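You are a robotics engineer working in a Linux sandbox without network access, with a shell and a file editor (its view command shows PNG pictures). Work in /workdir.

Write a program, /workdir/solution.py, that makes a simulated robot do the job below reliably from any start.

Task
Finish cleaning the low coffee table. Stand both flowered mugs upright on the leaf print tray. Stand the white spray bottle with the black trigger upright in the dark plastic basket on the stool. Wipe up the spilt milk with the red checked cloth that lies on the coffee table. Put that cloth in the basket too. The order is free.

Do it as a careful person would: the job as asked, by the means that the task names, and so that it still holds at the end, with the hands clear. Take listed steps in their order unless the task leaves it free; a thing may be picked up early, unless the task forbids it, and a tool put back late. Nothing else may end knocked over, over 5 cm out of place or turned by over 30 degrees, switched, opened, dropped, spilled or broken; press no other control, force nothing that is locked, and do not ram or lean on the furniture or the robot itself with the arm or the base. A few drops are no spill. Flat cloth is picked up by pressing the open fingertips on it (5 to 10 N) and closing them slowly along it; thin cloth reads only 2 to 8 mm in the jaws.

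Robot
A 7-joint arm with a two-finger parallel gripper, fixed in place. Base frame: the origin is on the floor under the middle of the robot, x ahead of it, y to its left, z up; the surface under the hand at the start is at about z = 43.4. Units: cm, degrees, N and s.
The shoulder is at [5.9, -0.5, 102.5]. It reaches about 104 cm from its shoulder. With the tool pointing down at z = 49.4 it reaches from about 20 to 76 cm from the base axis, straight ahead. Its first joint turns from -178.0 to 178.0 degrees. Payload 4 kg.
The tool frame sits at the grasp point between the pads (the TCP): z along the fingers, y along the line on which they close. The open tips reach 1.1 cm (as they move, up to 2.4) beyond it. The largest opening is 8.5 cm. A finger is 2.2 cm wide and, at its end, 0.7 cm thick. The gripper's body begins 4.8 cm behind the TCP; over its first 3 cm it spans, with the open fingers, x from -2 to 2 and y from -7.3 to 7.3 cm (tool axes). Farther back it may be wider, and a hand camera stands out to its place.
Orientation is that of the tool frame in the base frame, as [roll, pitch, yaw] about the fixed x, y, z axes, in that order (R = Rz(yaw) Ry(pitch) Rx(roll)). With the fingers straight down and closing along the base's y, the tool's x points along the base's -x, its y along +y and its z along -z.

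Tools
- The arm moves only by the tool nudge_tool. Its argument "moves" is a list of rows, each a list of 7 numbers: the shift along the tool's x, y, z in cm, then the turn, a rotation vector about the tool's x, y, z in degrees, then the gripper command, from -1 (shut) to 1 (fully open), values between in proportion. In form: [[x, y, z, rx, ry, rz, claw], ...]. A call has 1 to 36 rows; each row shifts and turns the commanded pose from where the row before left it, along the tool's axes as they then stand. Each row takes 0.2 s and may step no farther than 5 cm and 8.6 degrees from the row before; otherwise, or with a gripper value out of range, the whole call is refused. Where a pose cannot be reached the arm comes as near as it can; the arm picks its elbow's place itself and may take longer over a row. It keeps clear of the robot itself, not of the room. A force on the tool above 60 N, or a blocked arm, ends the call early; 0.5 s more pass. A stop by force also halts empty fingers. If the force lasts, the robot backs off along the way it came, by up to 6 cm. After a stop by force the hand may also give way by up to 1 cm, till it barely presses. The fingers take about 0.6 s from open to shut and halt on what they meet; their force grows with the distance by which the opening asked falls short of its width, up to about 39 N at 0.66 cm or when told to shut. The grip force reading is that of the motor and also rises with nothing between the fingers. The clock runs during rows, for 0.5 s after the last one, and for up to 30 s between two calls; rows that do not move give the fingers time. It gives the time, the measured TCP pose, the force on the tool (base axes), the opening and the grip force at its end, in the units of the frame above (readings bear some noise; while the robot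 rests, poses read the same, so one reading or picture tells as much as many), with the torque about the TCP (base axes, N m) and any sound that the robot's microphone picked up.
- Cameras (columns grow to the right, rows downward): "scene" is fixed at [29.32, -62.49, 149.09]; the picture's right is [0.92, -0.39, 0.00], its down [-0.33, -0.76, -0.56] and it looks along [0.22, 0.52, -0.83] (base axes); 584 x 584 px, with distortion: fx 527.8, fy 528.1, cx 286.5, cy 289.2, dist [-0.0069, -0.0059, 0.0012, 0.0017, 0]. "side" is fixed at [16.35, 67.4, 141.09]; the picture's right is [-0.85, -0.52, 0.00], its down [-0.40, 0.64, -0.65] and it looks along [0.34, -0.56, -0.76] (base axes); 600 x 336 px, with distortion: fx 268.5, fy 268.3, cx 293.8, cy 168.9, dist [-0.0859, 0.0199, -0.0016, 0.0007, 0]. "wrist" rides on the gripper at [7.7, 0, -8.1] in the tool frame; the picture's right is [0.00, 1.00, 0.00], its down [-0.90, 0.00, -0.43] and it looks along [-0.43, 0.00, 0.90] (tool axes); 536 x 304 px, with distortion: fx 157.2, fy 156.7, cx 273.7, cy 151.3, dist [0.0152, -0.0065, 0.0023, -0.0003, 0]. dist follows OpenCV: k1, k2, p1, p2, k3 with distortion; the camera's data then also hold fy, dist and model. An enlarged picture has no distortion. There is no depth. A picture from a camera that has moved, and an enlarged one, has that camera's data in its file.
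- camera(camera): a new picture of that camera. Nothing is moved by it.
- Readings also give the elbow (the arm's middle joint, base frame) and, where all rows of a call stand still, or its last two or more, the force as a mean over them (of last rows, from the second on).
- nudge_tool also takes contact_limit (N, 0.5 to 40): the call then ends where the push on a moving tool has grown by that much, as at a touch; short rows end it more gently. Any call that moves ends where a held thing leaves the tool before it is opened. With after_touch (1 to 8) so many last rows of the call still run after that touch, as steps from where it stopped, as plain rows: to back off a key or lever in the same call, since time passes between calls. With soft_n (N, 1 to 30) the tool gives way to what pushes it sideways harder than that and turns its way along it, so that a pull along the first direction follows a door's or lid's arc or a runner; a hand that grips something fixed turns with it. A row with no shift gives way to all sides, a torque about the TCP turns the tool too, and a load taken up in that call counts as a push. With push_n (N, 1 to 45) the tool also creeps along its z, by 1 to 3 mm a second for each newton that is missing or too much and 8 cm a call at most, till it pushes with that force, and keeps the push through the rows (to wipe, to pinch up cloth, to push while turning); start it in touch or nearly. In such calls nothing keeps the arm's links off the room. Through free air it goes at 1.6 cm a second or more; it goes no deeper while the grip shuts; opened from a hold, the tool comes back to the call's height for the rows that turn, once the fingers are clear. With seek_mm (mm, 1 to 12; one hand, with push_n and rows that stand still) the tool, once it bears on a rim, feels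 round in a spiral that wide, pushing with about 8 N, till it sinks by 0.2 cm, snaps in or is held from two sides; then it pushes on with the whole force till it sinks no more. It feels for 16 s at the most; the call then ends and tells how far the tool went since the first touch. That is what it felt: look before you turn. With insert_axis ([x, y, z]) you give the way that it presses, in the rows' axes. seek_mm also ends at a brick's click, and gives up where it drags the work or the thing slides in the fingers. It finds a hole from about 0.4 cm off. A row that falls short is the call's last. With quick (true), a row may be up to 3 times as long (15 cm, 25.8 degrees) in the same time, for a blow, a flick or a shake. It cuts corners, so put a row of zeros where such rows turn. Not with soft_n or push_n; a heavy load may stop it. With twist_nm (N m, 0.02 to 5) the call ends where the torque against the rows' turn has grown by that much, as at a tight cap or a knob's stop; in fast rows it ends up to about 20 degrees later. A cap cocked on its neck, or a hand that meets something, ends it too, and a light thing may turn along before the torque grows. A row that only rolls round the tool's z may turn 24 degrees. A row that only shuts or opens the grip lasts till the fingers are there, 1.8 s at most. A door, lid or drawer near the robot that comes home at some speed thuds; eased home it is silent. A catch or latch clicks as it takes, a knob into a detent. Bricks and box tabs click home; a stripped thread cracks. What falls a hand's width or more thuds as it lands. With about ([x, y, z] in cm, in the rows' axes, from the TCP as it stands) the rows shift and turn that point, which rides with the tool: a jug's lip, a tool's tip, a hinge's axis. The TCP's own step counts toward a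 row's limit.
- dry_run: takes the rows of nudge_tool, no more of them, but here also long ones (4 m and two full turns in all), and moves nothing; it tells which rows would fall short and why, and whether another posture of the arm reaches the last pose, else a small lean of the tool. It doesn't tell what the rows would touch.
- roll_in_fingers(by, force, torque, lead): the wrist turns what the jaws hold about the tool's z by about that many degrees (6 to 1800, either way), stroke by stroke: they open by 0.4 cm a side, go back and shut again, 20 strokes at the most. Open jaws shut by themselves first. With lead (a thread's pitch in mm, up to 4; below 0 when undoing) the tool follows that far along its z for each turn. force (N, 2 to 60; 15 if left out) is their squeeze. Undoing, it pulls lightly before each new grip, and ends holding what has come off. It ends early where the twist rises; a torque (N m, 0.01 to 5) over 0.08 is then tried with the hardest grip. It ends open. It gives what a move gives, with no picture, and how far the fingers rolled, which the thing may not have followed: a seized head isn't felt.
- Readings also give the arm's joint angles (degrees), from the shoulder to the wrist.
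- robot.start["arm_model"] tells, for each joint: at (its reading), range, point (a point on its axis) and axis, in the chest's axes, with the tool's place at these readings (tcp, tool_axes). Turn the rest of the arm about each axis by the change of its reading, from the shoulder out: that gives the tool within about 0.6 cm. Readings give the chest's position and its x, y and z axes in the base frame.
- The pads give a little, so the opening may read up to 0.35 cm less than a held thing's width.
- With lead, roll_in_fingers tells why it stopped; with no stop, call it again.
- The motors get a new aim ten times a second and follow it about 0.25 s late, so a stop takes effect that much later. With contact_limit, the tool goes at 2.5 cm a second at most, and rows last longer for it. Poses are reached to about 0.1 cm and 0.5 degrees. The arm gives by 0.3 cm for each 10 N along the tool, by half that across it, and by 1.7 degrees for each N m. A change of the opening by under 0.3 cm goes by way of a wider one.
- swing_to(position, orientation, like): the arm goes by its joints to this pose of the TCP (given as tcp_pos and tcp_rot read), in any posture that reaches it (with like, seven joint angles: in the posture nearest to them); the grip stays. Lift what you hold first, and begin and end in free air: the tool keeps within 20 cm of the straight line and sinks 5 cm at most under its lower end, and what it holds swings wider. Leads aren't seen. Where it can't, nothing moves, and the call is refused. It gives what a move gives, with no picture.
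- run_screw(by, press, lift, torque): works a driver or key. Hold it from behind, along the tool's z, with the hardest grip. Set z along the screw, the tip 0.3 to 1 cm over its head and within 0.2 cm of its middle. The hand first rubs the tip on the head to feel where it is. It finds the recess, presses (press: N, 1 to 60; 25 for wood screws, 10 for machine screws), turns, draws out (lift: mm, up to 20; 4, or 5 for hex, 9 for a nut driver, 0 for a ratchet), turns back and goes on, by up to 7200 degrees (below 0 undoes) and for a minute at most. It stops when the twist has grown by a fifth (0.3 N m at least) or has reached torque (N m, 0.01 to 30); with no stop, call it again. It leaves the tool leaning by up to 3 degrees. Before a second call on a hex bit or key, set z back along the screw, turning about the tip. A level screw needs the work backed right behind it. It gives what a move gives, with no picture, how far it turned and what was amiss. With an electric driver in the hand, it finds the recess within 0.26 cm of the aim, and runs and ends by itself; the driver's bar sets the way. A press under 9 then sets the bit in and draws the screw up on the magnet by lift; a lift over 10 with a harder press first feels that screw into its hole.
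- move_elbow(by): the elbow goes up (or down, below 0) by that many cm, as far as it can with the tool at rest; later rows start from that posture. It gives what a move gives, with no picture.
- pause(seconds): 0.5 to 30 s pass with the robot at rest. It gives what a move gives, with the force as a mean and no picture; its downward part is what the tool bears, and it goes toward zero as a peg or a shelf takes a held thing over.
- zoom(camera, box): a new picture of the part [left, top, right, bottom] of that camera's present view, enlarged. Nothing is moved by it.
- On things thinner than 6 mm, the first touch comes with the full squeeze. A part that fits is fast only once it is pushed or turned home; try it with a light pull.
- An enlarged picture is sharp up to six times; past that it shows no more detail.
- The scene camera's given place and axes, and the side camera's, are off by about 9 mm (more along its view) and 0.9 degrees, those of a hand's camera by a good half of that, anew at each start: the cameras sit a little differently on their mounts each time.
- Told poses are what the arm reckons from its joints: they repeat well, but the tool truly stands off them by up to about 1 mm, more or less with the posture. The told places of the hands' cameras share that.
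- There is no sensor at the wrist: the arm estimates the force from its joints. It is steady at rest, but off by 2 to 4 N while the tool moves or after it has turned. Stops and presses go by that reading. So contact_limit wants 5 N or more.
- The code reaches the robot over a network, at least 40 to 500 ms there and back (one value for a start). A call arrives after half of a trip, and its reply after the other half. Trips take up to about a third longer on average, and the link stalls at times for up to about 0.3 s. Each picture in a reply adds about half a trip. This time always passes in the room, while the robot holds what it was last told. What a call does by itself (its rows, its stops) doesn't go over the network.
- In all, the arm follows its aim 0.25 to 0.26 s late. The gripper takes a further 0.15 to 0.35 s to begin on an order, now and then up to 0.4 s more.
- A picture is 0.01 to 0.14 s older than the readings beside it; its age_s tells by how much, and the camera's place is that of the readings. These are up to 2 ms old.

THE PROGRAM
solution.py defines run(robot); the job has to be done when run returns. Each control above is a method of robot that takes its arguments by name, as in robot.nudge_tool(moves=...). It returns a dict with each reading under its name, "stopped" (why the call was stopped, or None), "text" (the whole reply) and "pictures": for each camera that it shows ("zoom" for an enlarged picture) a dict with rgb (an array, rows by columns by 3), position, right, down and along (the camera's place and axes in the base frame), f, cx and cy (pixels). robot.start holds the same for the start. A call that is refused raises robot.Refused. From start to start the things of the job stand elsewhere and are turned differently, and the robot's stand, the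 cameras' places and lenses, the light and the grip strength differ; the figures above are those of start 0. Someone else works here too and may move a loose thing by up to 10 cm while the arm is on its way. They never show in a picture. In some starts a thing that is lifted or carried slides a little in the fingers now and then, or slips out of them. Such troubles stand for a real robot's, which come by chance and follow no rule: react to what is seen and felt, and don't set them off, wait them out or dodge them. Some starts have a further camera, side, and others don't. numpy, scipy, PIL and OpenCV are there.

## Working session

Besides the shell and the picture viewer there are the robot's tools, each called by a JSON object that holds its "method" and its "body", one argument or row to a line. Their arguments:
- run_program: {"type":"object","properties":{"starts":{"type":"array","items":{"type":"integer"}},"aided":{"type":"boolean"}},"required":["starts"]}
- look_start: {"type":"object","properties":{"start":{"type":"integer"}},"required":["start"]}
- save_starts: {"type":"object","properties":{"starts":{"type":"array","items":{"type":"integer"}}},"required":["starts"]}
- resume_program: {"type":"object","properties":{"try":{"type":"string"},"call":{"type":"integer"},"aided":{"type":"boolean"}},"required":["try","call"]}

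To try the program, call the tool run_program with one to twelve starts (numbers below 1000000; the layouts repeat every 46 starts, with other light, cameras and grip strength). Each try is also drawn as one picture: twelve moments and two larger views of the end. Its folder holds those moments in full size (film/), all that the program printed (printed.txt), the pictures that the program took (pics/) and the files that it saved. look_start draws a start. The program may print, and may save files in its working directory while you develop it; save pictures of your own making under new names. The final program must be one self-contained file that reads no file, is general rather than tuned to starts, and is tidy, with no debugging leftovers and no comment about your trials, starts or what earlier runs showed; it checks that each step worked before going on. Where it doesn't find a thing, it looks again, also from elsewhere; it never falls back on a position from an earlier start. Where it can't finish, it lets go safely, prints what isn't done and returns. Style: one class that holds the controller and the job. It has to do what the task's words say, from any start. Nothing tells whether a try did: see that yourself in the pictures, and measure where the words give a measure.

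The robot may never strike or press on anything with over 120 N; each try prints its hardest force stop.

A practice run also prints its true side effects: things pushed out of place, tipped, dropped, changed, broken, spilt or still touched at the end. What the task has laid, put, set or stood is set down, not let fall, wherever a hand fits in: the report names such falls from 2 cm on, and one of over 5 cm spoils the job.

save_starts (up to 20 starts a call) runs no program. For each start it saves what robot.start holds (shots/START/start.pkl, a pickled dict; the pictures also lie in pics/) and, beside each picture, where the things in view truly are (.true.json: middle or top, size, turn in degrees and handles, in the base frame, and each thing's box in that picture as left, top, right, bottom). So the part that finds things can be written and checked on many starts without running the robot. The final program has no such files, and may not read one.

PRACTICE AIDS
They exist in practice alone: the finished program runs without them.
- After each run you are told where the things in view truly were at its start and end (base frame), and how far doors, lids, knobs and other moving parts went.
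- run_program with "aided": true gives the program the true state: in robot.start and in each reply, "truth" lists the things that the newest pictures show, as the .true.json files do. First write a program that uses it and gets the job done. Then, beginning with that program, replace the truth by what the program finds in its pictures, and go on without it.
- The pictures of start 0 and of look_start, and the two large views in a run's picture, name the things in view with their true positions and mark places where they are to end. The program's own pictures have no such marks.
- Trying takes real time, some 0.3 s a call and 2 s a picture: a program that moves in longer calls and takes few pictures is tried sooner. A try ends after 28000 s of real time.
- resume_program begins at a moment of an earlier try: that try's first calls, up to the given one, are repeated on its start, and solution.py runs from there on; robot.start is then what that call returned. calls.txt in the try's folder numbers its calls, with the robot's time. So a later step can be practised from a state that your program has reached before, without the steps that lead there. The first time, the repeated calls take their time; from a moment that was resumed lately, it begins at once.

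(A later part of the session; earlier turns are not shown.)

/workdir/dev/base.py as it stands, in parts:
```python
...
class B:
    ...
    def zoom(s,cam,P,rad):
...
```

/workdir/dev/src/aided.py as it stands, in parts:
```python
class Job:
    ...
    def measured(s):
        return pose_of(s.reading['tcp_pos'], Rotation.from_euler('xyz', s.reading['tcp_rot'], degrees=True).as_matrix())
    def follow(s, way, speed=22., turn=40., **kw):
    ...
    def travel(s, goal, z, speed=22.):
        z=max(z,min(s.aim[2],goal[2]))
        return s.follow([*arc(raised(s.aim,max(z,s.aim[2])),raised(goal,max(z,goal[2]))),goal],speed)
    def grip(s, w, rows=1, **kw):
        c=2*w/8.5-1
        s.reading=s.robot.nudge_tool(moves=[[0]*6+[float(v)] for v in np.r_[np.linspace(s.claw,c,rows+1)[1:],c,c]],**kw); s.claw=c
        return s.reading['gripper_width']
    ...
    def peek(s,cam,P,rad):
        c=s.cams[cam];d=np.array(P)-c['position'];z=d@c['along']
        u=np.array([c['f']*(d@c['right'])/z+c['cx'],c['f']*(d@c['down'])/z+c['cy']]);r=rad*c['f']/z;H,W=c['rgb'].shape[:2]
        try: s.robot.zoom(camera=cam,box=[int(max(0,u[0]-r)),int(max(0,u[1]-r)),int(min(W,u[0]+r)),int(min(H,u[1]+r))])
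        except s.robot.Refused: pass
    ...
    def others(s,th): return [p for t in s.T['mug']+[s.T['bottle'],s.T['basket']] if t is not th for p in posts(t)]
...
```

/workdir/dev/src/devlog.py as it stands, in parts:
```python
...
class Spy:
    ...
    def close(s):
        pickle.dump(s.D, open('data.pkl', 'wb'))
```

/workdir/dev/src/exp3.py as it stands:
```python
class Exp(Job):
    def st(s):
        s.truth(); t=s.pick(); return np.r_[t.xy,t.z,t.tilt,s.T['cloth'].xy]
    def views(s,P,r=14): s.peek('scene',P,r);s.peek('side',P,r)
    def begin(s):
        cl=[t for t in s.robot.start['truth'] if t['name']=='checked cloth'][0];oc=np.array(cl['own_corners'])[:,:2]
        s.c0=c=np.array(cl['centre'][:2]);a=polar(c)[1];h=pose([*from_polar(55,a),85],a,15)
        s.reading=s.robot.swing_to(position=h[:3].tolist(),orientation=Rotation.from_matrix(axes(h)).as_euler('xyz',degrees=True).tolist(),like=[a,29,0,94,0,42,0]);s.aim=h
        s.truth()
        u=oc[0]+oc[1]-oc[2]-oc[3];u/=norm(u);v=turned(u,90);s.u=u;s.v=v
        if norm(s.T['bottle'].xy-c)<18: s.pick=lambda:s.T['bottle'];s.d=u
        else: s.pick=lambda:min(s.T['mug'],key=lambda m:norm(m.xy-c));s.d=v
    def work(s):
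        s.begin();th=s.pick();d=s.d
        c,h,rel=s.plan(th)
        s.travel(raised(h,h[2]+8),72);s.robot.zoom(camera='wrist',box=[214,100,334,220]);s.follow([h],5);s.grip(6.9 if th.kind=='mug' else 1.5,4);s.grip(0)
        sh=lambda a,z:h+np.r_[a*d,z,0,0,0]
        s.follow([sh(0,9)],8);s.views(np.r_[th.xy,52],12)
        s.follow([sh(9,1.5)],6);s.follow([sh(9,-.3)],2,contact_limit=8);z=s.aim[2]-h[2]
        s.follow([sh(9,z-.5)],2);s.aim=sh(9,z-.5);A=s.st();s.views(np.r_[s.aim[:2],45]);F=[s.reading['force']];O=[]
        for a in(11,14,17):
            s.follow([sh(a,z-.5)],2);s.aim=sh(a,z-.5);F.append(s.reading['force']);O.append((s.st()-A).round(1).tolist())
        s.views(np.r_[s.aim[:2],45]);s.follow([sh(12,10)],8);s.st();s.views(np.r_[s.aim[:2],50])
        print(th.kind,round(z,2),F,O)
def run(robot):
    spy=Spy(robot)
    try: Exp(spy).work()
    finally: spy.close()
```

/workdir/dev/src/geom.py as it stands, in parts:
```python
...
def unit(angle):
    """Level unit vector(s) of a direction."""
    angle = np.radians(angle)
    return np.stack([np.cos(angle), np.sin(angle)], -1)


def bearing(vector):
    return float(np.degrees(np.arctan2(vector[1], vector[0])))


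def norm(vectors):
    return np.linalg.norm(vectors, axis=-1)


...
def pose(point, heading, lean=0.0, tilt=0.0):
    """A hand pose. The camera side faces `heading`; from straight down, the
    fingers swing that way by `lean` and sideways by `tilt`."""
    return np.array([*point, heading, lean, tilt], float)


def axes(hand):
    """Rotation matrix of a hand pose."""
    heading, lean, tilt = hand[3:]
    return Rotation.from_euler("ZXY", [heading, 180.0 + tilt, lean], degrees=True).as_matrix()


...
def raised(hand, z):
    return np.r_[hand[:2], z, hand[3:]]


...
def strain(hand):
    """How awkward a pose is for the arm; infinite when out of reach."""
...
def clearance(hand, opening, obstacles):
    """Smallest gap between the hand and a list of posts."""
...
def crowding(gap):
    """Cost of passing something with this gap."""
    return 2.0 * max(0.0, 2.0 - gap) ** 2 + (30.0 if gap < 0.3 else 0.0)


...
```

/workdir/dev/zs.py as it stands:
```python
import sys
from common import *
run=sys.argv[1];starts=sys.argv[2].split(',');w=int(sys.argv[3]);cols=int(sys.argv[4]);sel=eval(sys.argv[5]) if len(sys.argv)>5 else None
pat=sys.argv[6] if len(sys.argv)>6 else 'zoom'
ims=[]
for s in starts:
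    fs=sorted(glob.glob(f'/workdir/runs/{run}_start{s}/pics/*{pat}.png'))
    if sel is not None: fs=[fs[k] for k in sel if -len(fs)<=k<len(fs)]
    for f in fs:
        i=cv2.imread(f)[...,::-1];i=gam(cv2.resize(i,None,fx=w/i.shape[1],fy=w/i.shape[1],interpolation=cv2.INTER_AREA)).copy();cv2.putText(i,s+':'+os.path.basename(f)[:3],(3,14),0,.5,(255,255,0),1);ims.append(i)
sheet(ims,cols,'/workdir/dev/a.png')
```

View /workdir/dev/a.png

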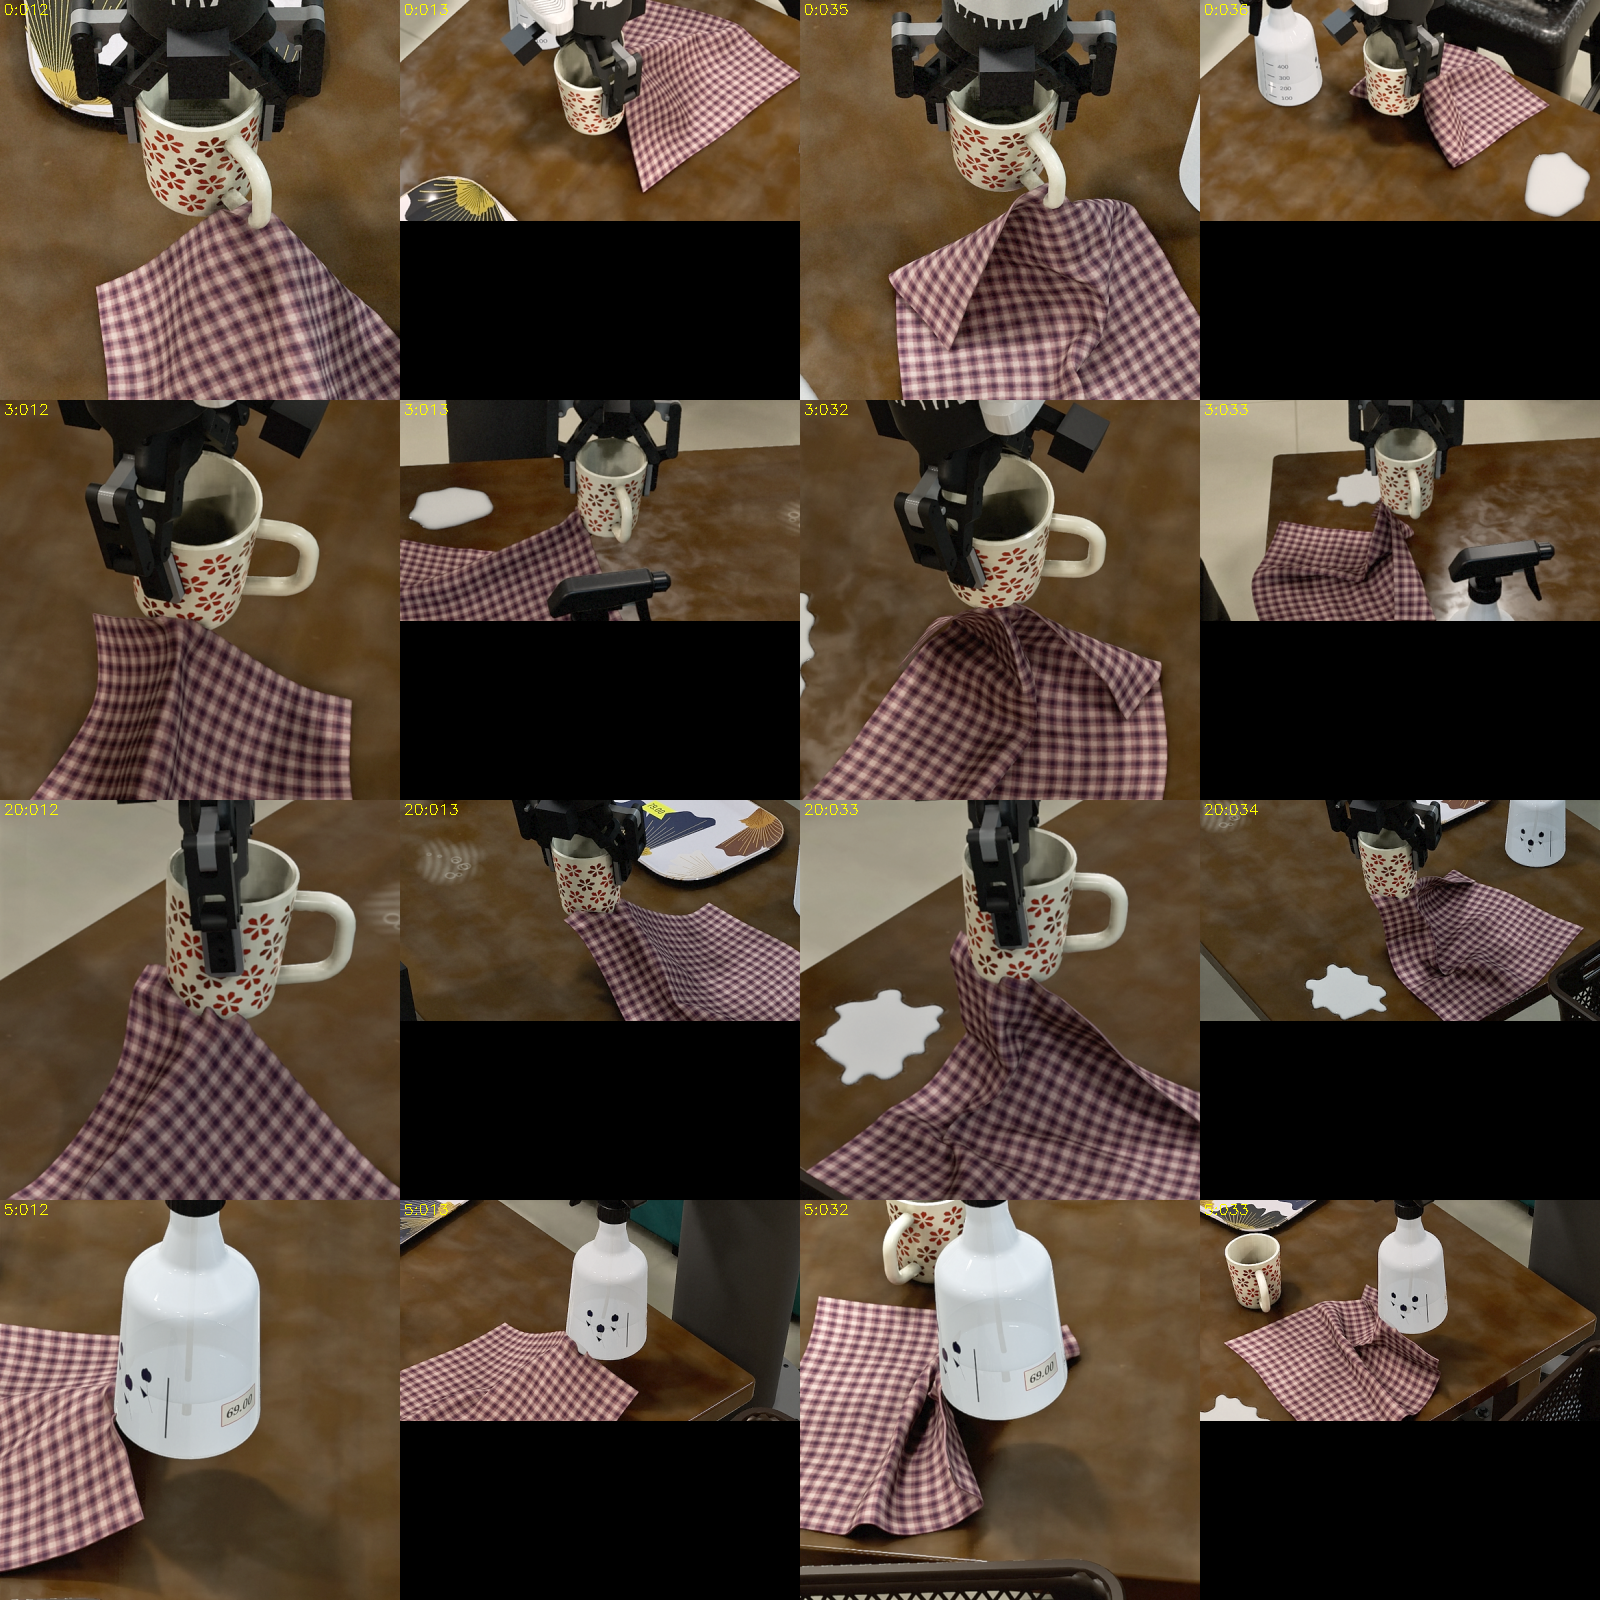

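```bash
cd /workdir/dev
python - <<'EOF'
t=open('src/exp3.py').read()
open('src/expbase.py','w').write(t[:t.index('    def work(s):')].replace('class Exp(','class Base(')+'''
def run(robot):
    spy=Spy(robot)
    try: Exp(spy).work()
    finally: spy.close()
''')
EOF
cat > src/exp4.py <<'EOF'
class Exp(Base):
    def work(s):
        s.begin();s.pick=lambda:min(s.T['mug'],key=lambda m:norm(m.xy-s.c0));th=s.pick();d=s.v;A=s.st();O=[]
        def log(P): O.append((s.st()-A).round(1).tolist());s.views(P,11)
        if unit(th.yaw)@d>.7:
            d=unit(th.yaw);P=np.r_[th.xy+5*d,47]
            def tip(a,z,lean=-25):
                h=pose([*(th.xy+a*d),43.4+z],bearing(d),lean);h[:3]-=2.3*axes(h)[:,2];return h
            s.claw=-.2;s.travel(tip(6.5,11),72);s.robot.zoom(camera='wrist',box=[230,130,320,220]);s.views(P,5)
            s.follow([tip(5.7,2.2)],4);log(P);w=s.grip(1.0,8);log(P)
            s.follow([tip(5.7,0.2)],1,contact_limit=35);F=s.reading['force'];log(P)
            w2=s.grip(3,3);s.follow([tip(6.5,11)],6);s.robot.zoom(camera='wrist',box=[230,130,320,220]);s.views(P,5)
            print(w,F,O);return
        def tip(a,z,lean=-12,ext=2.3):
            h=pose([*(th.xy+a*d),43.4+z],bearing(d),lean);h[:3]-=ext*axes(h)[:,2];return h
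        P=np.r_[th.xy+3*d,49]
        s.claw=0.1;s.travel(tip(7,11),72);s.robot.zoom(camera='wrist',box=[214,120,334,240]);s.follow([tip(6.6,3)],8);s.follow([tip(6.6,-.4)],2,contact_limit=7)
        w=s.grip(0,10,push_n=8);s.aim=s.measured();log(P)
        s.follow([tip(5.6,2),tip(5.3,4)],3);log(P)
        s.follow([tip(5.3,8.5)],3);log(P)
        s.follow([tip(4.2,10.5),tip(4,13)],3);log(P)
        s.follow([tip(10,13),tip(13,3)],6);log(P)
        print(w,s.reading['gripper_width'],O)
EOF
cat src/geom.py src/devlog.py src/aided.py src/expbase.py src/exp4.py > ../solution.py; grep -v '#\|camera' ../runs/010_start5/log.txt | cut -c1-330 | head -8
```

```text
1 work/begin 0  t 7.4 [36.51, 45.73, 85.0] [-179.8, -14.9, 56.2] F [4.9, -2.1, -1.1] w 8.53 0.0 j [60, 35, 6, 99, -7, 31, 6] 
3 work/travel/follow 13  t 11.3 [18.61, 32.65, 71.85] [179.9, 0.2, 135.2] F [0.9, -0.8, -0.3] w 8.53 0.0 j [65, 43, -6, 125, 19, 13, 48] 
5 work/follow 11  t 14.2 [18.55, 32.63, 63.78] [180.0, 0.1, 135.1] F [1.2, -0.1, -0.9] w 8.53 0.1 j [69, 56, 0, 124, 20, 0, 46] 
6 work/grip 6  t 16.9 [18.59, 32.65, 63.77] [180.0, 0.1, 135.1] F [1.6, 0.1, -1.1] w 2.07 19.7 j [69, 56, 0, 124, 20, 1, 46] mean force: [1.45, -0.14, -1.08]
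7 work/grip 3  t 18.1 [18.59, 32.65, 63.77] [180.0, 0.1, 135.1] F [1.6, 0.3, -1.2] w 2.07 33.0 j [69, 56, 0, 124, 20, 1, 46] mean force: [1.62, 0.19, -1.23]
8 work/follow 8  t 20.2 [18.61, 32.66, 72.81] [179.9, 0.0, 135.1] F [0.1, -0.6, -4.4] w 2.07 33.6 j [64, 41, -7, 125, 20, 14, 47] 
11 work/follow 12  t 23.4 [24.93, 39.06, 66.38] [-179.1, 0.3, 135.0] F [-0.5, -4.2, 21.1] w 2.11 33.8 j [58, 55, -9, 107, 21, 20, 52] 
12 work/follow 8 {'contact_limit': 8} t 24.4 [24.96, 39.09, 66.45] [-179.7, 0.2, 135.0] F [-1.0, 0.3, 2.4] w 2.11 33.7 j [58, 54, -9, 108, 22, 20, 51] stopped in row 2: the force on the tool changed by as much as was asked; the commanded pose now lies on the row's line, as far along as the tool got
```

{"method": "run_program", "body": {
  "starts": [0,3,20,24],
  "aided": true
}}

```text
start 0: the program ran to its end; ended at 51 s after 24 calls; force stops 0; side effects: cloth was laid on the spill, not wiped over it; picture: runs/011_start0/film.png
truly, at the start (base frame, cm): flowered mug middle [43.1, 44.7, 47.7], turned -122.0 degrees; leaf print tray top [67.6, 40.9, 43.7], turned 75.0 degrees; flowered mug middle [59.5, 10.6, 47.7], turned -82.0 degrees; spray bottle middle [77.0, -1.7, 52.0], turned -90.0 degrees; plastic basket top [61.4, -43.3, 45.3], turned 81.0 degrees; checked cloth middle [57.4, -4.4, 43.7], its own corners [[44.9, 9.5, 43.5], [43.6, -16.2, 43.5], [69.6, -17.7, 43.5], [69.0, 8.3, 43.5]], 98% lying open; plastic basket middle [61.4, -43.3, 50.7], turned 81.0 degrees; black spray nozzle middle [77.0, 4.2, 64.0], turned to 90.0 degrees (shut 0.0, open 90.0); spray head middle [77.0, -0.9, 54.6], turned -90.0 degrees; black spray trigger middle [77.0, 3.1, 60.6], turned to -0.0 degrees (shut 0.0, open 22.0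)
truly, at the end (base frame, cm): flowered mug middle [43.1, 44.7, 47.7], turned -122.0 degrees; leaf print tray top [67.6, 40.9, 43.7], turned 75.0 degrees; flowered mug middle [59.7, 9.9, 47.7], turned -84.0 degrees; spray bottle middle [77.0, -1.7, 52.0], turned -90.0 degrees; plastic basket top [61.4, -43.3, 45.3], turned 81.0 degrees; checked cloth middle [57.5, -4.1, 43.6], its own corners [[45.7, 10.1, 43.5], [43.6, -15.7, 43.5], [69.7, -17.3, 43.6], [68.9, 8.6, 43.5]], 96% lying open; plastic basket middle [61.4, -43.3, 50.7], turned 81.0 degrees; black spray trigger middle [77.0, 3.1, 60.6], turned to -0.0 degrees (shut 0.0, open 22.0); black spray nozzle middle [77.0, 4.2, 64.0], turned to 90.0 degrees (shut 0.0, open 90.0); spray head middle [77.0, -0.9, 54.6], turned -90.0 degrees; leaf print tray middle [67.6, 40.9, 44.2], turned 75.0 degrees
truly, parts that move: black spray nozzle turns from 0 (shut) to 90 (open) degrees: 90 at the start, 90 to 90 on the way, 90 at the end; black spray trigger turns from 0 (shut) to 22 (open) degrees: -0 at the start, -0 to -0 on the way, -0 at the end
1.31 [-3.1, -3.3, 10.8] [[0.0, 0.0, 0.0, 0.0, 0.0, 0.0], [0.6, -0.2, -0.3, 3.0, 0.0, 0.3], [0.3, -1.4, -2.1, 24.0, 0.1, 0.3]]

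start 3: the program ran to its end; ended at 43 s after 27 calls; force stops 0; side effects: mug tipped; cloth is still touched; cloth was laid on the spill, not wiped over it; picture: runs/011_start3/film.png
truly, at the start (base frame, cm): flowered mug middle [55.1, 11.0, 47.7], turned 150.0 degrees; leaf print tray top [81.2, -18.0, 43.7], turned 128.0 degrees; flowered mug middle [40.5, -31.9, 47.7], turned -42.0 degrees; spray bottle middle [50.4, -51.4, 52.0], turned -135.0 degrees; plastic basket top [7.0, -70.1, 45.3], turned 42.0 degrees; checked cloth middle [30.1, -43.5, 43.6], its own corners [[30.9, -24.7, 43.5], [11.7, -42.3, 43.5], [29.7, -61.5, 43.5], [48.1, -43.3, 43.5]], 100% lying open; plastic basket middle [7.0, -70.1, 50.7], turned 42.0 degrees; black spray nozzle middle [54.6, -47.2, 64.0], turned to 90.0 degrees (shut 0.0, open 90.0); black spray trigger middle [53.8, -48.0, 60.6], turned to -0.0 degrees (shut 0.0, open 22.0)
truly, at the end (base frame, cm): flowered mug middle [55.1, 11.0, 47.7], turned 150.0 degrees; leaf print tray top [81.2, -18.0, 43.7], turned 128.0 degrees; flowered mug middle [33.4, -37.7, 46.1], turned -111.0 degrees; spray bottle middle [50.4, -51.4, 52.0], turned -135.0 degrees; plastic basket top [7.0, -70.1, 45.3], turned 42.0 degrees; checked cloth middle [29.2, -41.7, 44.9], its own corners [[26.9, -33.5, 44.6], [22.4, -33.0, 43.5], [33.4, -52.2, 43.5], [30.6, -39.0, 43.5]], 31% lying open; plastic basket middle [7.0, -70.1, 50.7], turned 42.0 degrees; spray head middle [51.0, -50.9, 54.6], turned -135.0 degrees; black spray trigger middle [53.8, -48.0, 60.6], turned to -0.0 degrees (shut 0.0, open 22.0); black spray nozzle middle [54.6, -47.2, 64.0], turned to 90.0 degrees (shut 0.0, open 90.0); plastic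 stool middle [7.8, -73.0, 22.5], turned -133.0 degrees
truly, parts that move: black spray nozzle turns from 0 (shut) to 90 (open) degrees: 90 at the start, 90 to 90 on the way, 90 at the end; black spray trigger turns from 0 (shut) to 22 (open) degrees: -0 at the start, -0 to -0 on the way, -0 at the end
0.36 0.22 [[0.0, 0.0, 0.0, 0.0, 0.1, 0.6], [0.1, 0.5, -0.3, 5.0, 0.8, 2.0], [-1.0, -1.6, -2.4, 99.0, 1.1, 3.2], [-0.9, -0.8, 1.4, 114.0, 2.5, 5.4], [-5.0, -5.3, -3.2, 86.0, -0.9, 1.8]]

start 20: the program ran to its end; ended at 35 s after 27 calls; force stops 0; side effects: mug tipped; cloth is still touched; cloth was laid on the spill, not wiped over it; picture: runs/011_start20/film.png
truly, at the start (base frame, cm): flowered mug middle [56.2, 55.4, 47.7], turned -133.0 degrees; leaf print tray top [74.0, 31.5, 43.7], turned -90.0 degrees; flowered mug middle [49.9, 10.9, 47.7], turned 31.0 degrees; spray bottle middle [77.0, 1.5, 52.0], turned -90.0 degrees; plastic basket top [57.8, -41.6, 45.3], turned -178.0 degrees; checked cloth middle [57.0, -4.9, 43.5], its own corners [[43.9, 8.7, 43.8], [43.3, -17.3, 43.5], [69.5, -18.1, 43.5], [69.9, 8.0, 43.5]], 100% lying open; plastic basket middle [57.8, -41.6, 50.7], turned -178.0 degrees
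truly, at the end (base frame, cm): flowered mug middle [56.2, 55.4, 47.7], turned -133.0 degrees; leaf print tray top [74.0, 31.5, 43.7], turned -90.0 degrees; flowered mug middle [49.1, 3.1, 46.6], turned 25.0 degrees; spray bottle middle [77.0, 1.5, 52.0], turned -90.0 degrees; plastic basket top [57.8, -41.6, 45.3], turned -178.0 degrees; checked cloth middle [52.0, -3.0, 44.7], its own corners [[44.5, -1.2, 46.9], [40.9, -4.4, 43.5], [61.8, -12.3, 43.5], [56.1, 9.9, 43.5]], 47% lying open; plastic basket middle [57.8, -41.6, 50.7], turned -178.0 degrees; spray head middle [77.0, 2.3, 54.6], turned -90.0 degrees; black spray trigger middle [77.0, 6.3, 60.6], turned to -0.0 degrees (shut 0.0, open 22.0); black spray nozzle middle [77.0, 7.4, 64.0], turned to 90.0 degrees (shut 0.0, open 90.0); plastic stool middle [62.2, -41.1, 22.5], turned -88.0 degrees; leaf print tray middle [74.0, 31.5, 44.2], turned -90.0 degrees
truly, parts that move: black spray nozzle turns from 0 (shut) to 90 (open) degrees: 90 at the start, 90 to 90 on the way, 90 at the end; black spray trigger turns from 0 (shut) to 22 (open) degrees: -0 at the start, -0 to -0 on the way, -0 at the end
0.18 0.18 [[0.1, -0.4, 0.0, 0.0, -1.3, 0.6], [0.2, 0.6, -1.4, 14.0, -1.9, 1.5], [-1.4, -1.7, -3.2, 96.0, -2.9, 2.4], [-1.5, -2.1, -1.3, 131.0, -4.5, 4.9], [-1.0, -7.7, -3.5, 74.0, -5.0, 1.9]]

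start 24: the program ran to its end; ended at 35 s after 27 calls; force stops 0; side effects: mug tipped; cloth is still touched; cloth was laid on the spill, not wiped over it; picture: runs/011_start24/film.png
truly, at the start (base frame, cm): flowered mug middle [58.1, 41.7, 47.7], turned 123.0 degrees; leaf print tray top [78.4, 37.4, 43.7], turned -83.0 degrees; flowered mug middle [49.9, 25.4, 47.7], turned -160.0 degrees; spray bottle middle [84.9, 5.0, 52.0], turned -90.0 degrees; plastic basket top [70.0, -22.7, 45.3], turned 3.0 degrees; checked cloth middle [62.0, 10.1, 43.6], its own corners [[48.8, 23.5, 44.9], [48.2, -2.1, 43.5], [74.4, -2.8, 43.5], [74.4, 22.5, 45.8]], 100% lying open; plastic basket middle [70.0, -22.7, 50.7], turned 3.0 degrees; black spray nozzle middle [84.9, 10.9, 64.0], turned to 90.0 degrees (shut 0.0, open 90.0); spray head middle [84.9, 5.8, 54.6], turned -90.0 degrees; black spray trigger middle [84.9, 9.8, 60.6], turned to -0.0 degrees (shut 0.0, open 22.0)
truly, at the end (base frame, cm): flowered mug middle [58.1, 41.7, 47.7], turned 123.0 degrees; leaf print tray top [78.4, 37.4, 43.7], turned -83.0 degrees; flowered mug middle [47.0, 17.5, 47.0], turned -126.0 degrees; spray bottle middle [84.9, 5.0, 52.0], turned -90.0 degrees; plastic basket top [70.0, -22.7, 45.3], turned 3.0 degrees; checked cloth middle [56.8, 12.9, 44.3], its own corners [[49.3, 14.7, 47.1], [43.2, 10.3, 43.5], [68.5, 3.2, 43.5], [60.1, 25.9, 43.7]], 51% lying open; plastic basket middle [70.0, -22.7, 50.7], turned 3.0 degrees; black spray trigger middle [84.9, 9.8, 60.6], turned to -0.0 degrees (shut 0.0, open 22.0); leaf print tray middle [78.4, 37.4, 44.2], turned -83.0 degrees; black spray nozzle middle [84.9, 10.9, 64.0], turned to 90.0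 degrees (shut 0.0, open 90.0); spray head middle [84.9, 5.8, 54.6], turned -90.0 degrees
truly, parts that move: black spray nozzle turns from 0 (shut) to 90 (open) degrees: 90 at the start, 90 to 90 on the way, 90 at the end; black spray trigger turns from 0 (shut) to 22 (open) degrees: -0 at the start, -0 to -0 on the way, -0 at the end
0.23 0.23 [[-0.0, -0.1, 0.0, 0.0, -1.7, 1.0], [-0.0, -0.1, 0.0, 0.0, -2.8, 2.1], [0.0, 0.1, -0.1, 3.0, -3.5, 3.1], [0.6, -1.6, 0.6, 36.0, -4.5, 5.8], [-3.6, -7.1, -3.9, 62.0, -5.2, 2.8]]
```

```bash
cd /workdir/dev && python zs.py 011 0 530 3 && cp a.png b.png && python zs.py 011 3,20,24 400 4 "[0,4,6,8]"
```

```text
(no output)
```

View /workdir/dev/b.png

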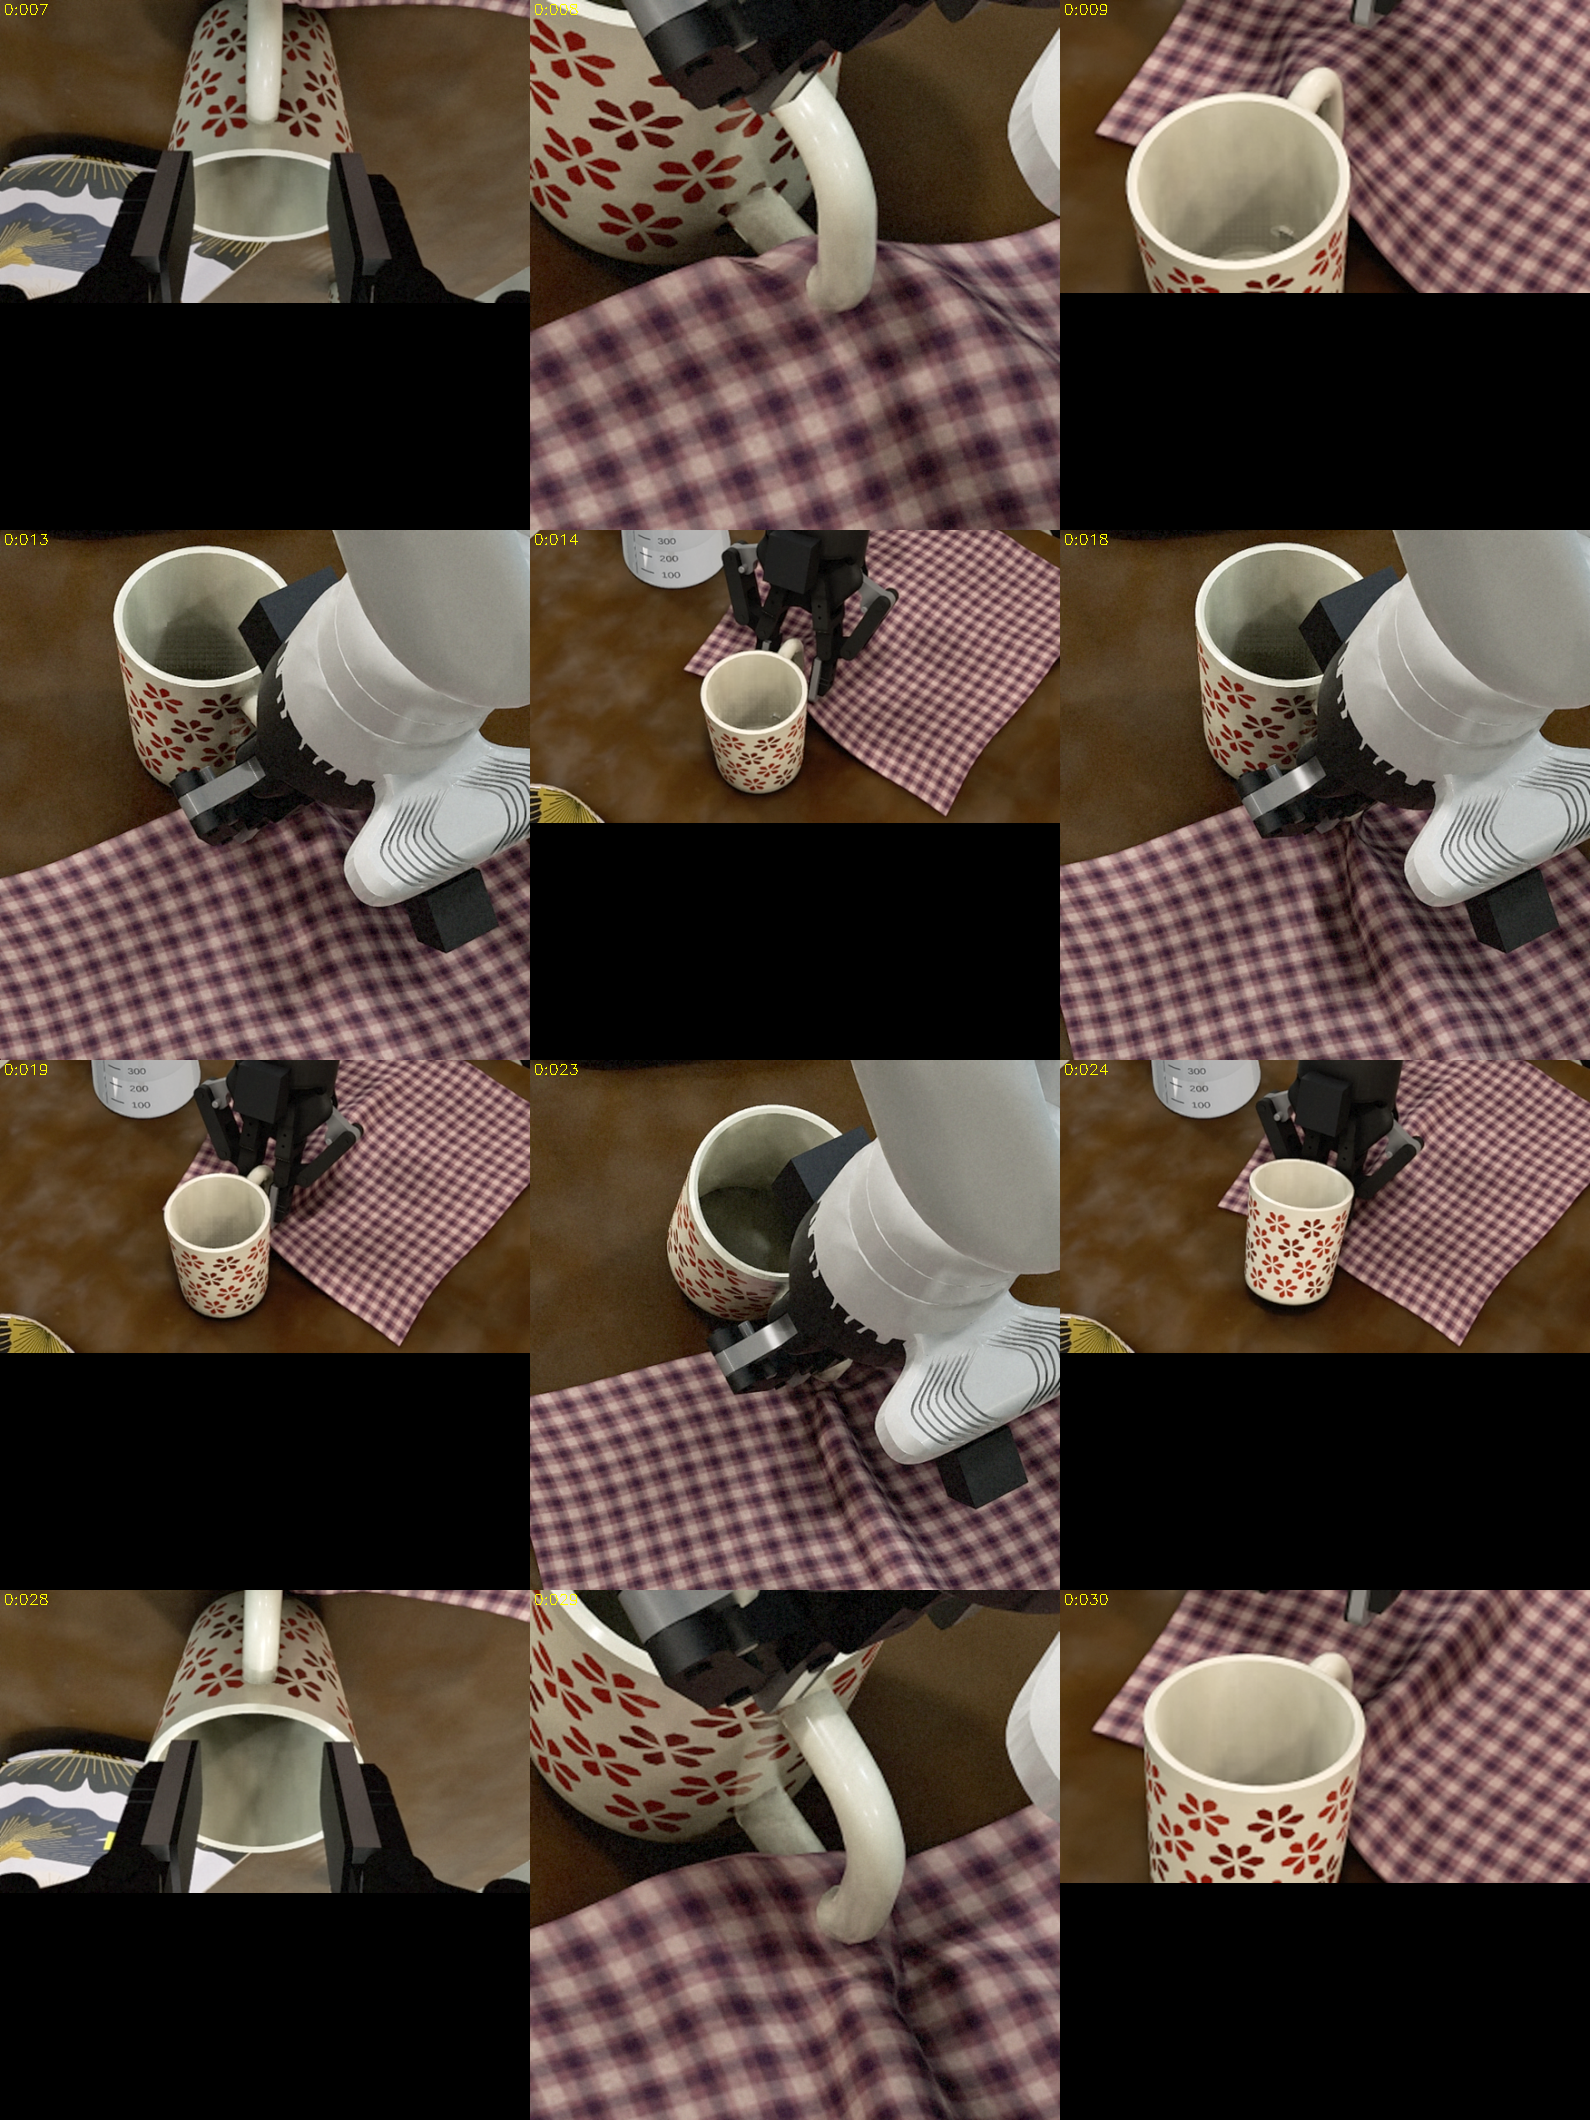

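View /workdir/dev/a.png

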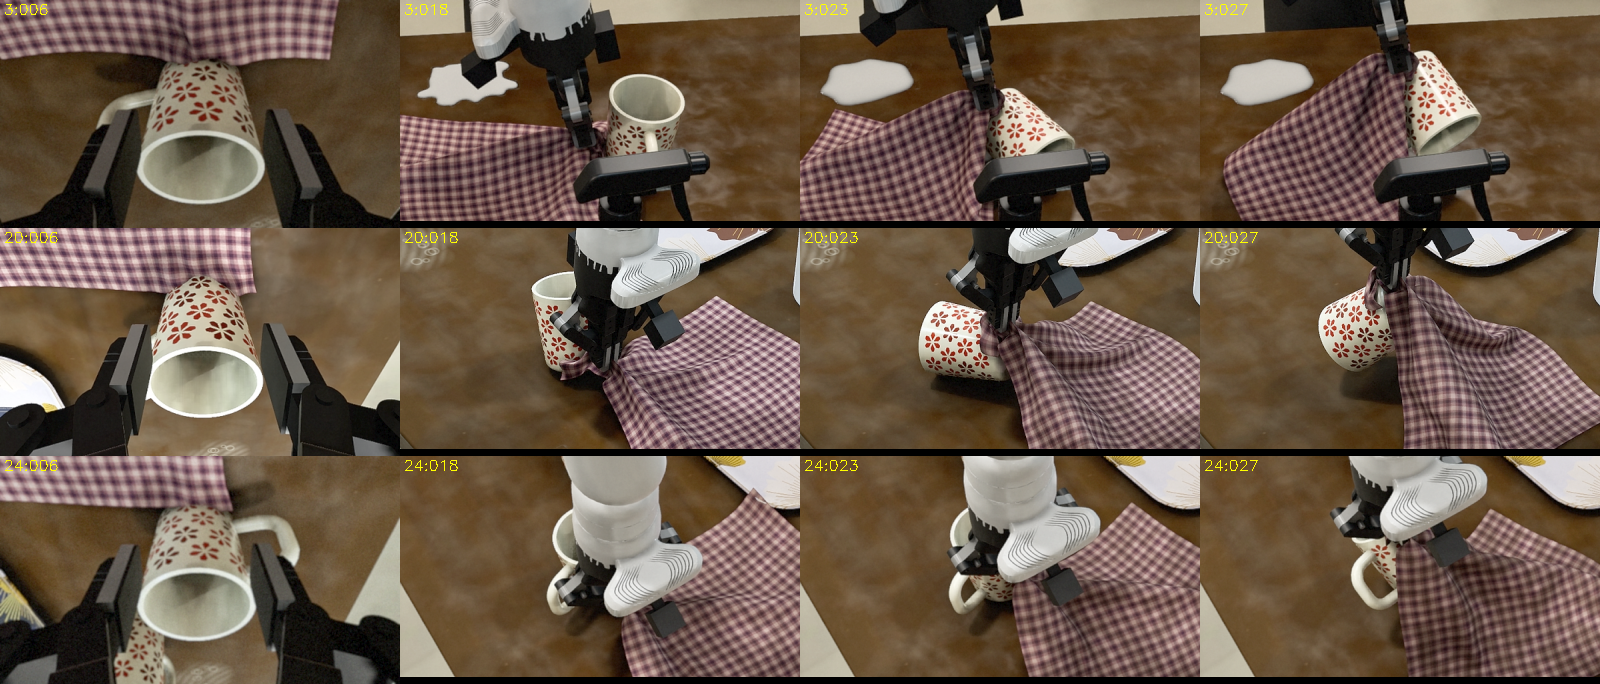

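```bash
cd /workdir/dev
cat > src/exp5.py <<'EOF'
class Exp(Base):
    def work(s):
        s.begin();th=s.pick();A=s.st();O=[]
        def log(): O.append((s.st()-A).round(1).tolist());s.peek('scene',np.r_[s.c0,45],30)
        obs=s.others(None)
        c=s.c0+4*s.d
        if th.kind=='mug':
            sg=-np.sign((th.xy-s.c0)@s.u-5);d=(s.v*.75+s.u*sg*.66)
        else: d=s.u
        b=th.xy+12.5*d
        h=min((pose([*c,50],hd) for hd in range(0,360,15)),key=lambda h:strain(h)+crowding(clearance(pose([*b,46],h[3]),0,obs)-1)+crowding(clearance(raised(h,45),8.5,obs)-1))
        s.travel(raised(h,56),72);s.follow([raised(h,47)],10);s.follow([raised(h,44.3)],2,contact_limit=7)
        w=s.grip(0,12,push_n=8);s.aim=s.measured()
        s.follow([raised(h,47),pose([*b,47],h[3])],6);log()
        st=axes(s.aim).T@np.r_[d,0]
        s.reading=s.robot.nudge_tool(moves=[[*(st*k).tolist(),0,0,0,-1] for k in(14.9,10)],quick=True);s.aim=s.measured();log()
        print(th.kind,w,s.reading['gripper_width'],s.reading['stopped'],O)
EOF
cat src/geom.py src/devlog.py src/aided.py src/expbase.py src/exp5.py > ../solution.py
```

```text
(no output)
```

{"method": "run_program", "body": {
  "starts": [0,3,24,22],
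  "aided": true
}}

```text
start 0: the program ran to its end; ended at 31 s after 13 calls; force stops 0; side effects: cloth is still touched; picture: runs/012_start0/film.png
truly, at the start (base frame, cm): flowered mug middle [43.1, 44.7, 47.7], turned -122.0 degrees; leaf print tray top [67.6, 40.9, 43.7], turned 75.0 degrees; flowered mug middle [59.5, 10.6, 47.7], turned -82.0 degrees; spray bottle middle [77.0, -1.7, 52.0], turned -90.0 degrees; plastic basket top [61.4, -43.3, 45.3], turned 81.0 degrees; checked cloth middle [57.4, -4.4, 43.7], its own corners [[44.9, 9.5, 43.5], [43.6, -16.2, 43.5], [69.6, -17.7, 43.5], [69.0, 8.3, 43.5]], 98% lying open; plastic basket middle [61.4, -43.3, 50.7], turned 81.0 degrees; black spray nozzle middle [77.0, 4.2, 64.0], turned to 90.0 degrees (shut 0.0, open 90.0); spray head middle [77.0, -0.9, 54.6], turned -90.0 degrees; black spray trigger middle [77.0, 3.1, 60.6], turned to -0.0 degrees (shut 0.0, open 22.0)
truly, at the end (base frame, cm): flowered mug middle [43.1, 44.7, 47.7], turned -122.0 degrees; leaf print tray top [67.6, 40.9, 43.7], turned 75.0 degrees; flowered mug middle [38.7, -1.1, 47.7], turned -91.0 degrees; spray bottle middle [77.0, -1.7, 52.0], turned -90.0 degrees; plastic basket top [61.4, -43.3, 45.3], turned 81.0 degrees; checked cloth middle [35.6, -10.6, 44.1], its own corners [[33.4, 5.2, 43.5], [34.4, -10.2, 44.7], [40.1, -21.5, 37.6], [47.7, -5.8, 43.5]], 47% lying open; plastic basket middle [61.4, -43.3, 50.7], turned 81.0 degrees; plastic stool middle [62.2, -41.1, 22.5], turned -88.0 degrees
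truly, parts that move: black spray nozzle turns from 0 (shut) to 90 (open) degrees: 90 at the start, 90 to 90 on the way, 90 at the end; black spray trigger turns from 0 (shut) to 22 (open) degrees: -0 at the start, -0 to -0 on the way, -0 at the end
mug 0.29 0.29 None [[-0.6, -3.2, 0.0, 0.0, -5.2, 6.8], [-20.5, -11.7, 0.0, 0.0, -21.8, -6.2]]

start 3: the program ran to its end; ended at 30 s after 13 calls; force stops 0; side effects: cloth is still touched; picture: runs/012_start3/film.png
truly, at the start (base frame, cm): flowered mug middle [55.1, 11.0, 47.7], turned 150.0 degrees; leaf print tray top [81.2, -18.0, 43.7], turned 128.0 degrees; flowered mug middle [40.5, -31.9, 47.7], turned -42.0 degrees; spray bottle middle [50.4, -51.4, 52.0], turned -135.0 degrees; plastic basket top [7.0, -70.1, 45.3], turned 42.0 degrees; checked cloth middle [30.1, -43.5, 43.6], its own corners [[30.9, -24.7, 43.5], [11.7, -42.3, 43.5], [29.7, -61.5, 43.5], [48.1, -43.3, 43.5]], 100% lying open; plastic basket middle [7.0, -70.1, 50.7], turned 42.0 degrees; black spray nozzle middle [54.6, -47.2, 64.0], turned to 90.0 degrees (shut 0.0, open 90.0); black spray trigger middle [53.8, -48.0, 60.6], turned to -0.0 degrees (shut 0.0, open 22.0)
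truly, at the end (base frame, cm): flowered mug middle [55.1, 11.0, 47.7], turned 150.0 degrees; leaf print tray top [81.2, -18.0, 43.7], turned 128.0 degrees; flowered mug middle [15.9, -31.1, 47.7], turned -91.0 degrees; spray bottle middle [50.4, -51.4, 52.0], turned -135.0 degrees; plastic basket top [7.0, -70.1, 45.3], turned 42.0 degrees; checked cloth middle [5.8, -32.8, 44.3], its own corners [[12.2, -22.0, 43.5], [-0.1, -36.0, 43.0], [8.7, -42.9, 43.5], [14.7, -40.8, 43.5]], 35% lying open; plastic basket middle [7.0, -70.1, 50.7], turned 42.0 degrees
truly, parts that move: black spray nozzle turns from 0 (shut) to 90 (open) degrees: 90 at the start, 90 to 90 on the way, 90 at the end; black spray trigger turns from 0 (shut) to 22 (open) degrees: -0 at the start, -0 to -0 on the way, -0 at the end
mug 0.25 0.25 None [[-1.8, -1.9, 0.0, 0.0, -3.1, 9.4], [-23.1, 1.4, 0.0, 0.0, -24.3, 10.7]]

start 24: the program ran to its end; ended at 32 s after 13 calls; force stops 0; side effects: cloth is still touched; picture: runs/012_start24/film.png
truly, at the start (base frame, cm): flowered mug middle [58.1, 41.7, 47.7], turned 123.0 degrees; leaf print tray top [78.4, 37.4, 43.7], turned -83.0 degrees; flowered mug middle [49.9, 25.4, 47.7], turned -160.0 degrees; spray bottle middle [84.9, 5.0, 52.0], turned -90.0 degrees; plastic basket top [70.0, -22.7, 45.3], turned 3.0 degrees; checked cloth middle [62.0, 10.1, 43.6], its own corners [[48.8, 23.5, 44.9], [48.2, -2.1, 43.5], [74.4, -2.8, 43.5], [74.4, 22.5, 45.8]], 100% lying open; plastic basket middle [70.0, -22.7, 50.7], turned 3.0 degrees; black spray nozzle middle [84.9, 10.9, 64.0], turned to 90.0 degrees (shut 0.0, open 90.0); spray head middle [84.9, 5.8, 54.6], turned -90.0 degrees; black spray trigger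 middle [84.9, 9.8, 60.6], turned to -0.0 degrees (shut 0.0, open 22.0)
truly, at the end (base frame, cm): flowered mug middle [58.1, 41.7, 47.7], turned 123.0 degrees; leaf print tray top [78.4, 37.4, 43.7], turned -83.0 degrees; flowered mug middle [60.6, 12.1, 47.7], turned -142.0 degrees; spray bottle middle [84.9, 5.0, 52.0], turned -90.0 degrees; plastic basket top [70.0, -22.7, 45.3], turned 3.0 degrees; checked cloth middle [72.7, 1.2, 44.1], its own corners [[60.6, 9.8, 45.2], [63.2, -6.1, 39.8], [85.4, 0.2, 43.5], [72.4, 13.5, 43.5]], 53% lying open; plastic basket middle [70.0, -22.7, 50.7], turned 3.0 degrees; spray head middle [84.9, 5.8, 54.6], turned -90.0 degrees; black spray trigger middle [84.9, 9.8, 60.6], turned to -0.0 degrees (shut 0.0, open 22.0); black spray nozzle middle [84.9, 10.9, 64.0], turned to 90.0 degrees (shut 0.0, open 90.0); plastic stool middle [67.2, -26.1, 22.5], turned -88.0 degrees; leaf print tray middle [78.4, 37.4, 44.2], turned -83.0 degrees
truly, parts that move: black spray nozzle turns from 0 (shut) to 90 (open) degrees: 90 at the start, 90 to 90 on the way, 90 at the end; black spray trigger turns from 0 (shut) to 22 (open) degrees: -0 at the start, -0 to -0 on the way, -0 at the end
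mug 0.76 0.29 None [[0.6, -1.3, 0.0, 0.0, -2.0, 5.2], [10.4, -12.8, 0.0, 0.0, 10.7, -8.9]]

start 22: the program ran to its end; ended at 25 s after 13 calls; force stops 0; side effects: cloth is still touched; picture: runs/012_start22/film.png
truly, at the start (base frame, cm): flowered mug middle [8.9, 74.0, 47.7], turned -153.0 degrees; leaf print tray top [46.4, 70.0, 43.7], turned 121.0 degrees; flowered mug middle [31.5, 53.7, 47.7], turned 32.0 degrees; spray bottle middle [64.9, 50.8, 52.0], turned -45.0 degrees; plastic basket top [78.3, 22.0, 45.3], turned -24.0 degrees; checked cloth middle [51.3, 43.9, 43.7], its own corners [[32.3, 44.2, 43.5], [50.4, 25.5, 43.5], [69.3, 43.9, 43.5], [51.2, 61.6, 43.8]], 100% lying open; plastic basket middle [78.3, 22.0, 50.7], turned -24.0 degrees
truly, at the end (base frame, cm): flowered mug middle [8.9, 74.0, 47.7], turned -153.0 degrees; leaf print tray top [46.4, 70.0, 43.7], turned 121.0 degrees; flowered mug middle [31.5, 53.7, 47.7], turned 32.0 degrees; spray bottle middle [50.2, 35.9, 52.0], turned -22.0 degrees; plastic basket top [78.3, 22.0, 45.3], turned -24.0 degrees; checked cloth middle [40.4, 28.5, 44.2], its own corners [[32.9, 38.4, 43.6], [36.6, 15.7, 43.5], [56.8, 30.6, 43.9], [33.1, 39.3, 43.5]], 57% lying open; plastic basket middle [78.3, 22.0, 50.7], turned -24.0 degrees; black spray trigger middle [45.7, 37.7, 60.6], turned to -0.0 degrees (shut 0.0, open 22.0); spray head middle [49.4, 36.2, 54.6], turned -22.0 degrees; black spray nozzle middle [44.7, 38.1, 64.0], turned to 90.0 degrees (shut 0.0, open 90.0)
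truly, parts that move: black spray nozzle turns from 0 (shut) to 90 (open) degrees: 90 at the start, 90 to 90 on the way, 90 at the end; black spray trigger turns from 0 (shut) to 22 (open) degrees: -0 at the start, -0 to -0 on the way, -0 at the end
bottle 0.33 0.33 None [[-1.6, -1.0, 0.0, 0.0, 4.0, -0.8], [-14.7, -14.9, 0.0, 0.0, -10.9, -15.4]]
```

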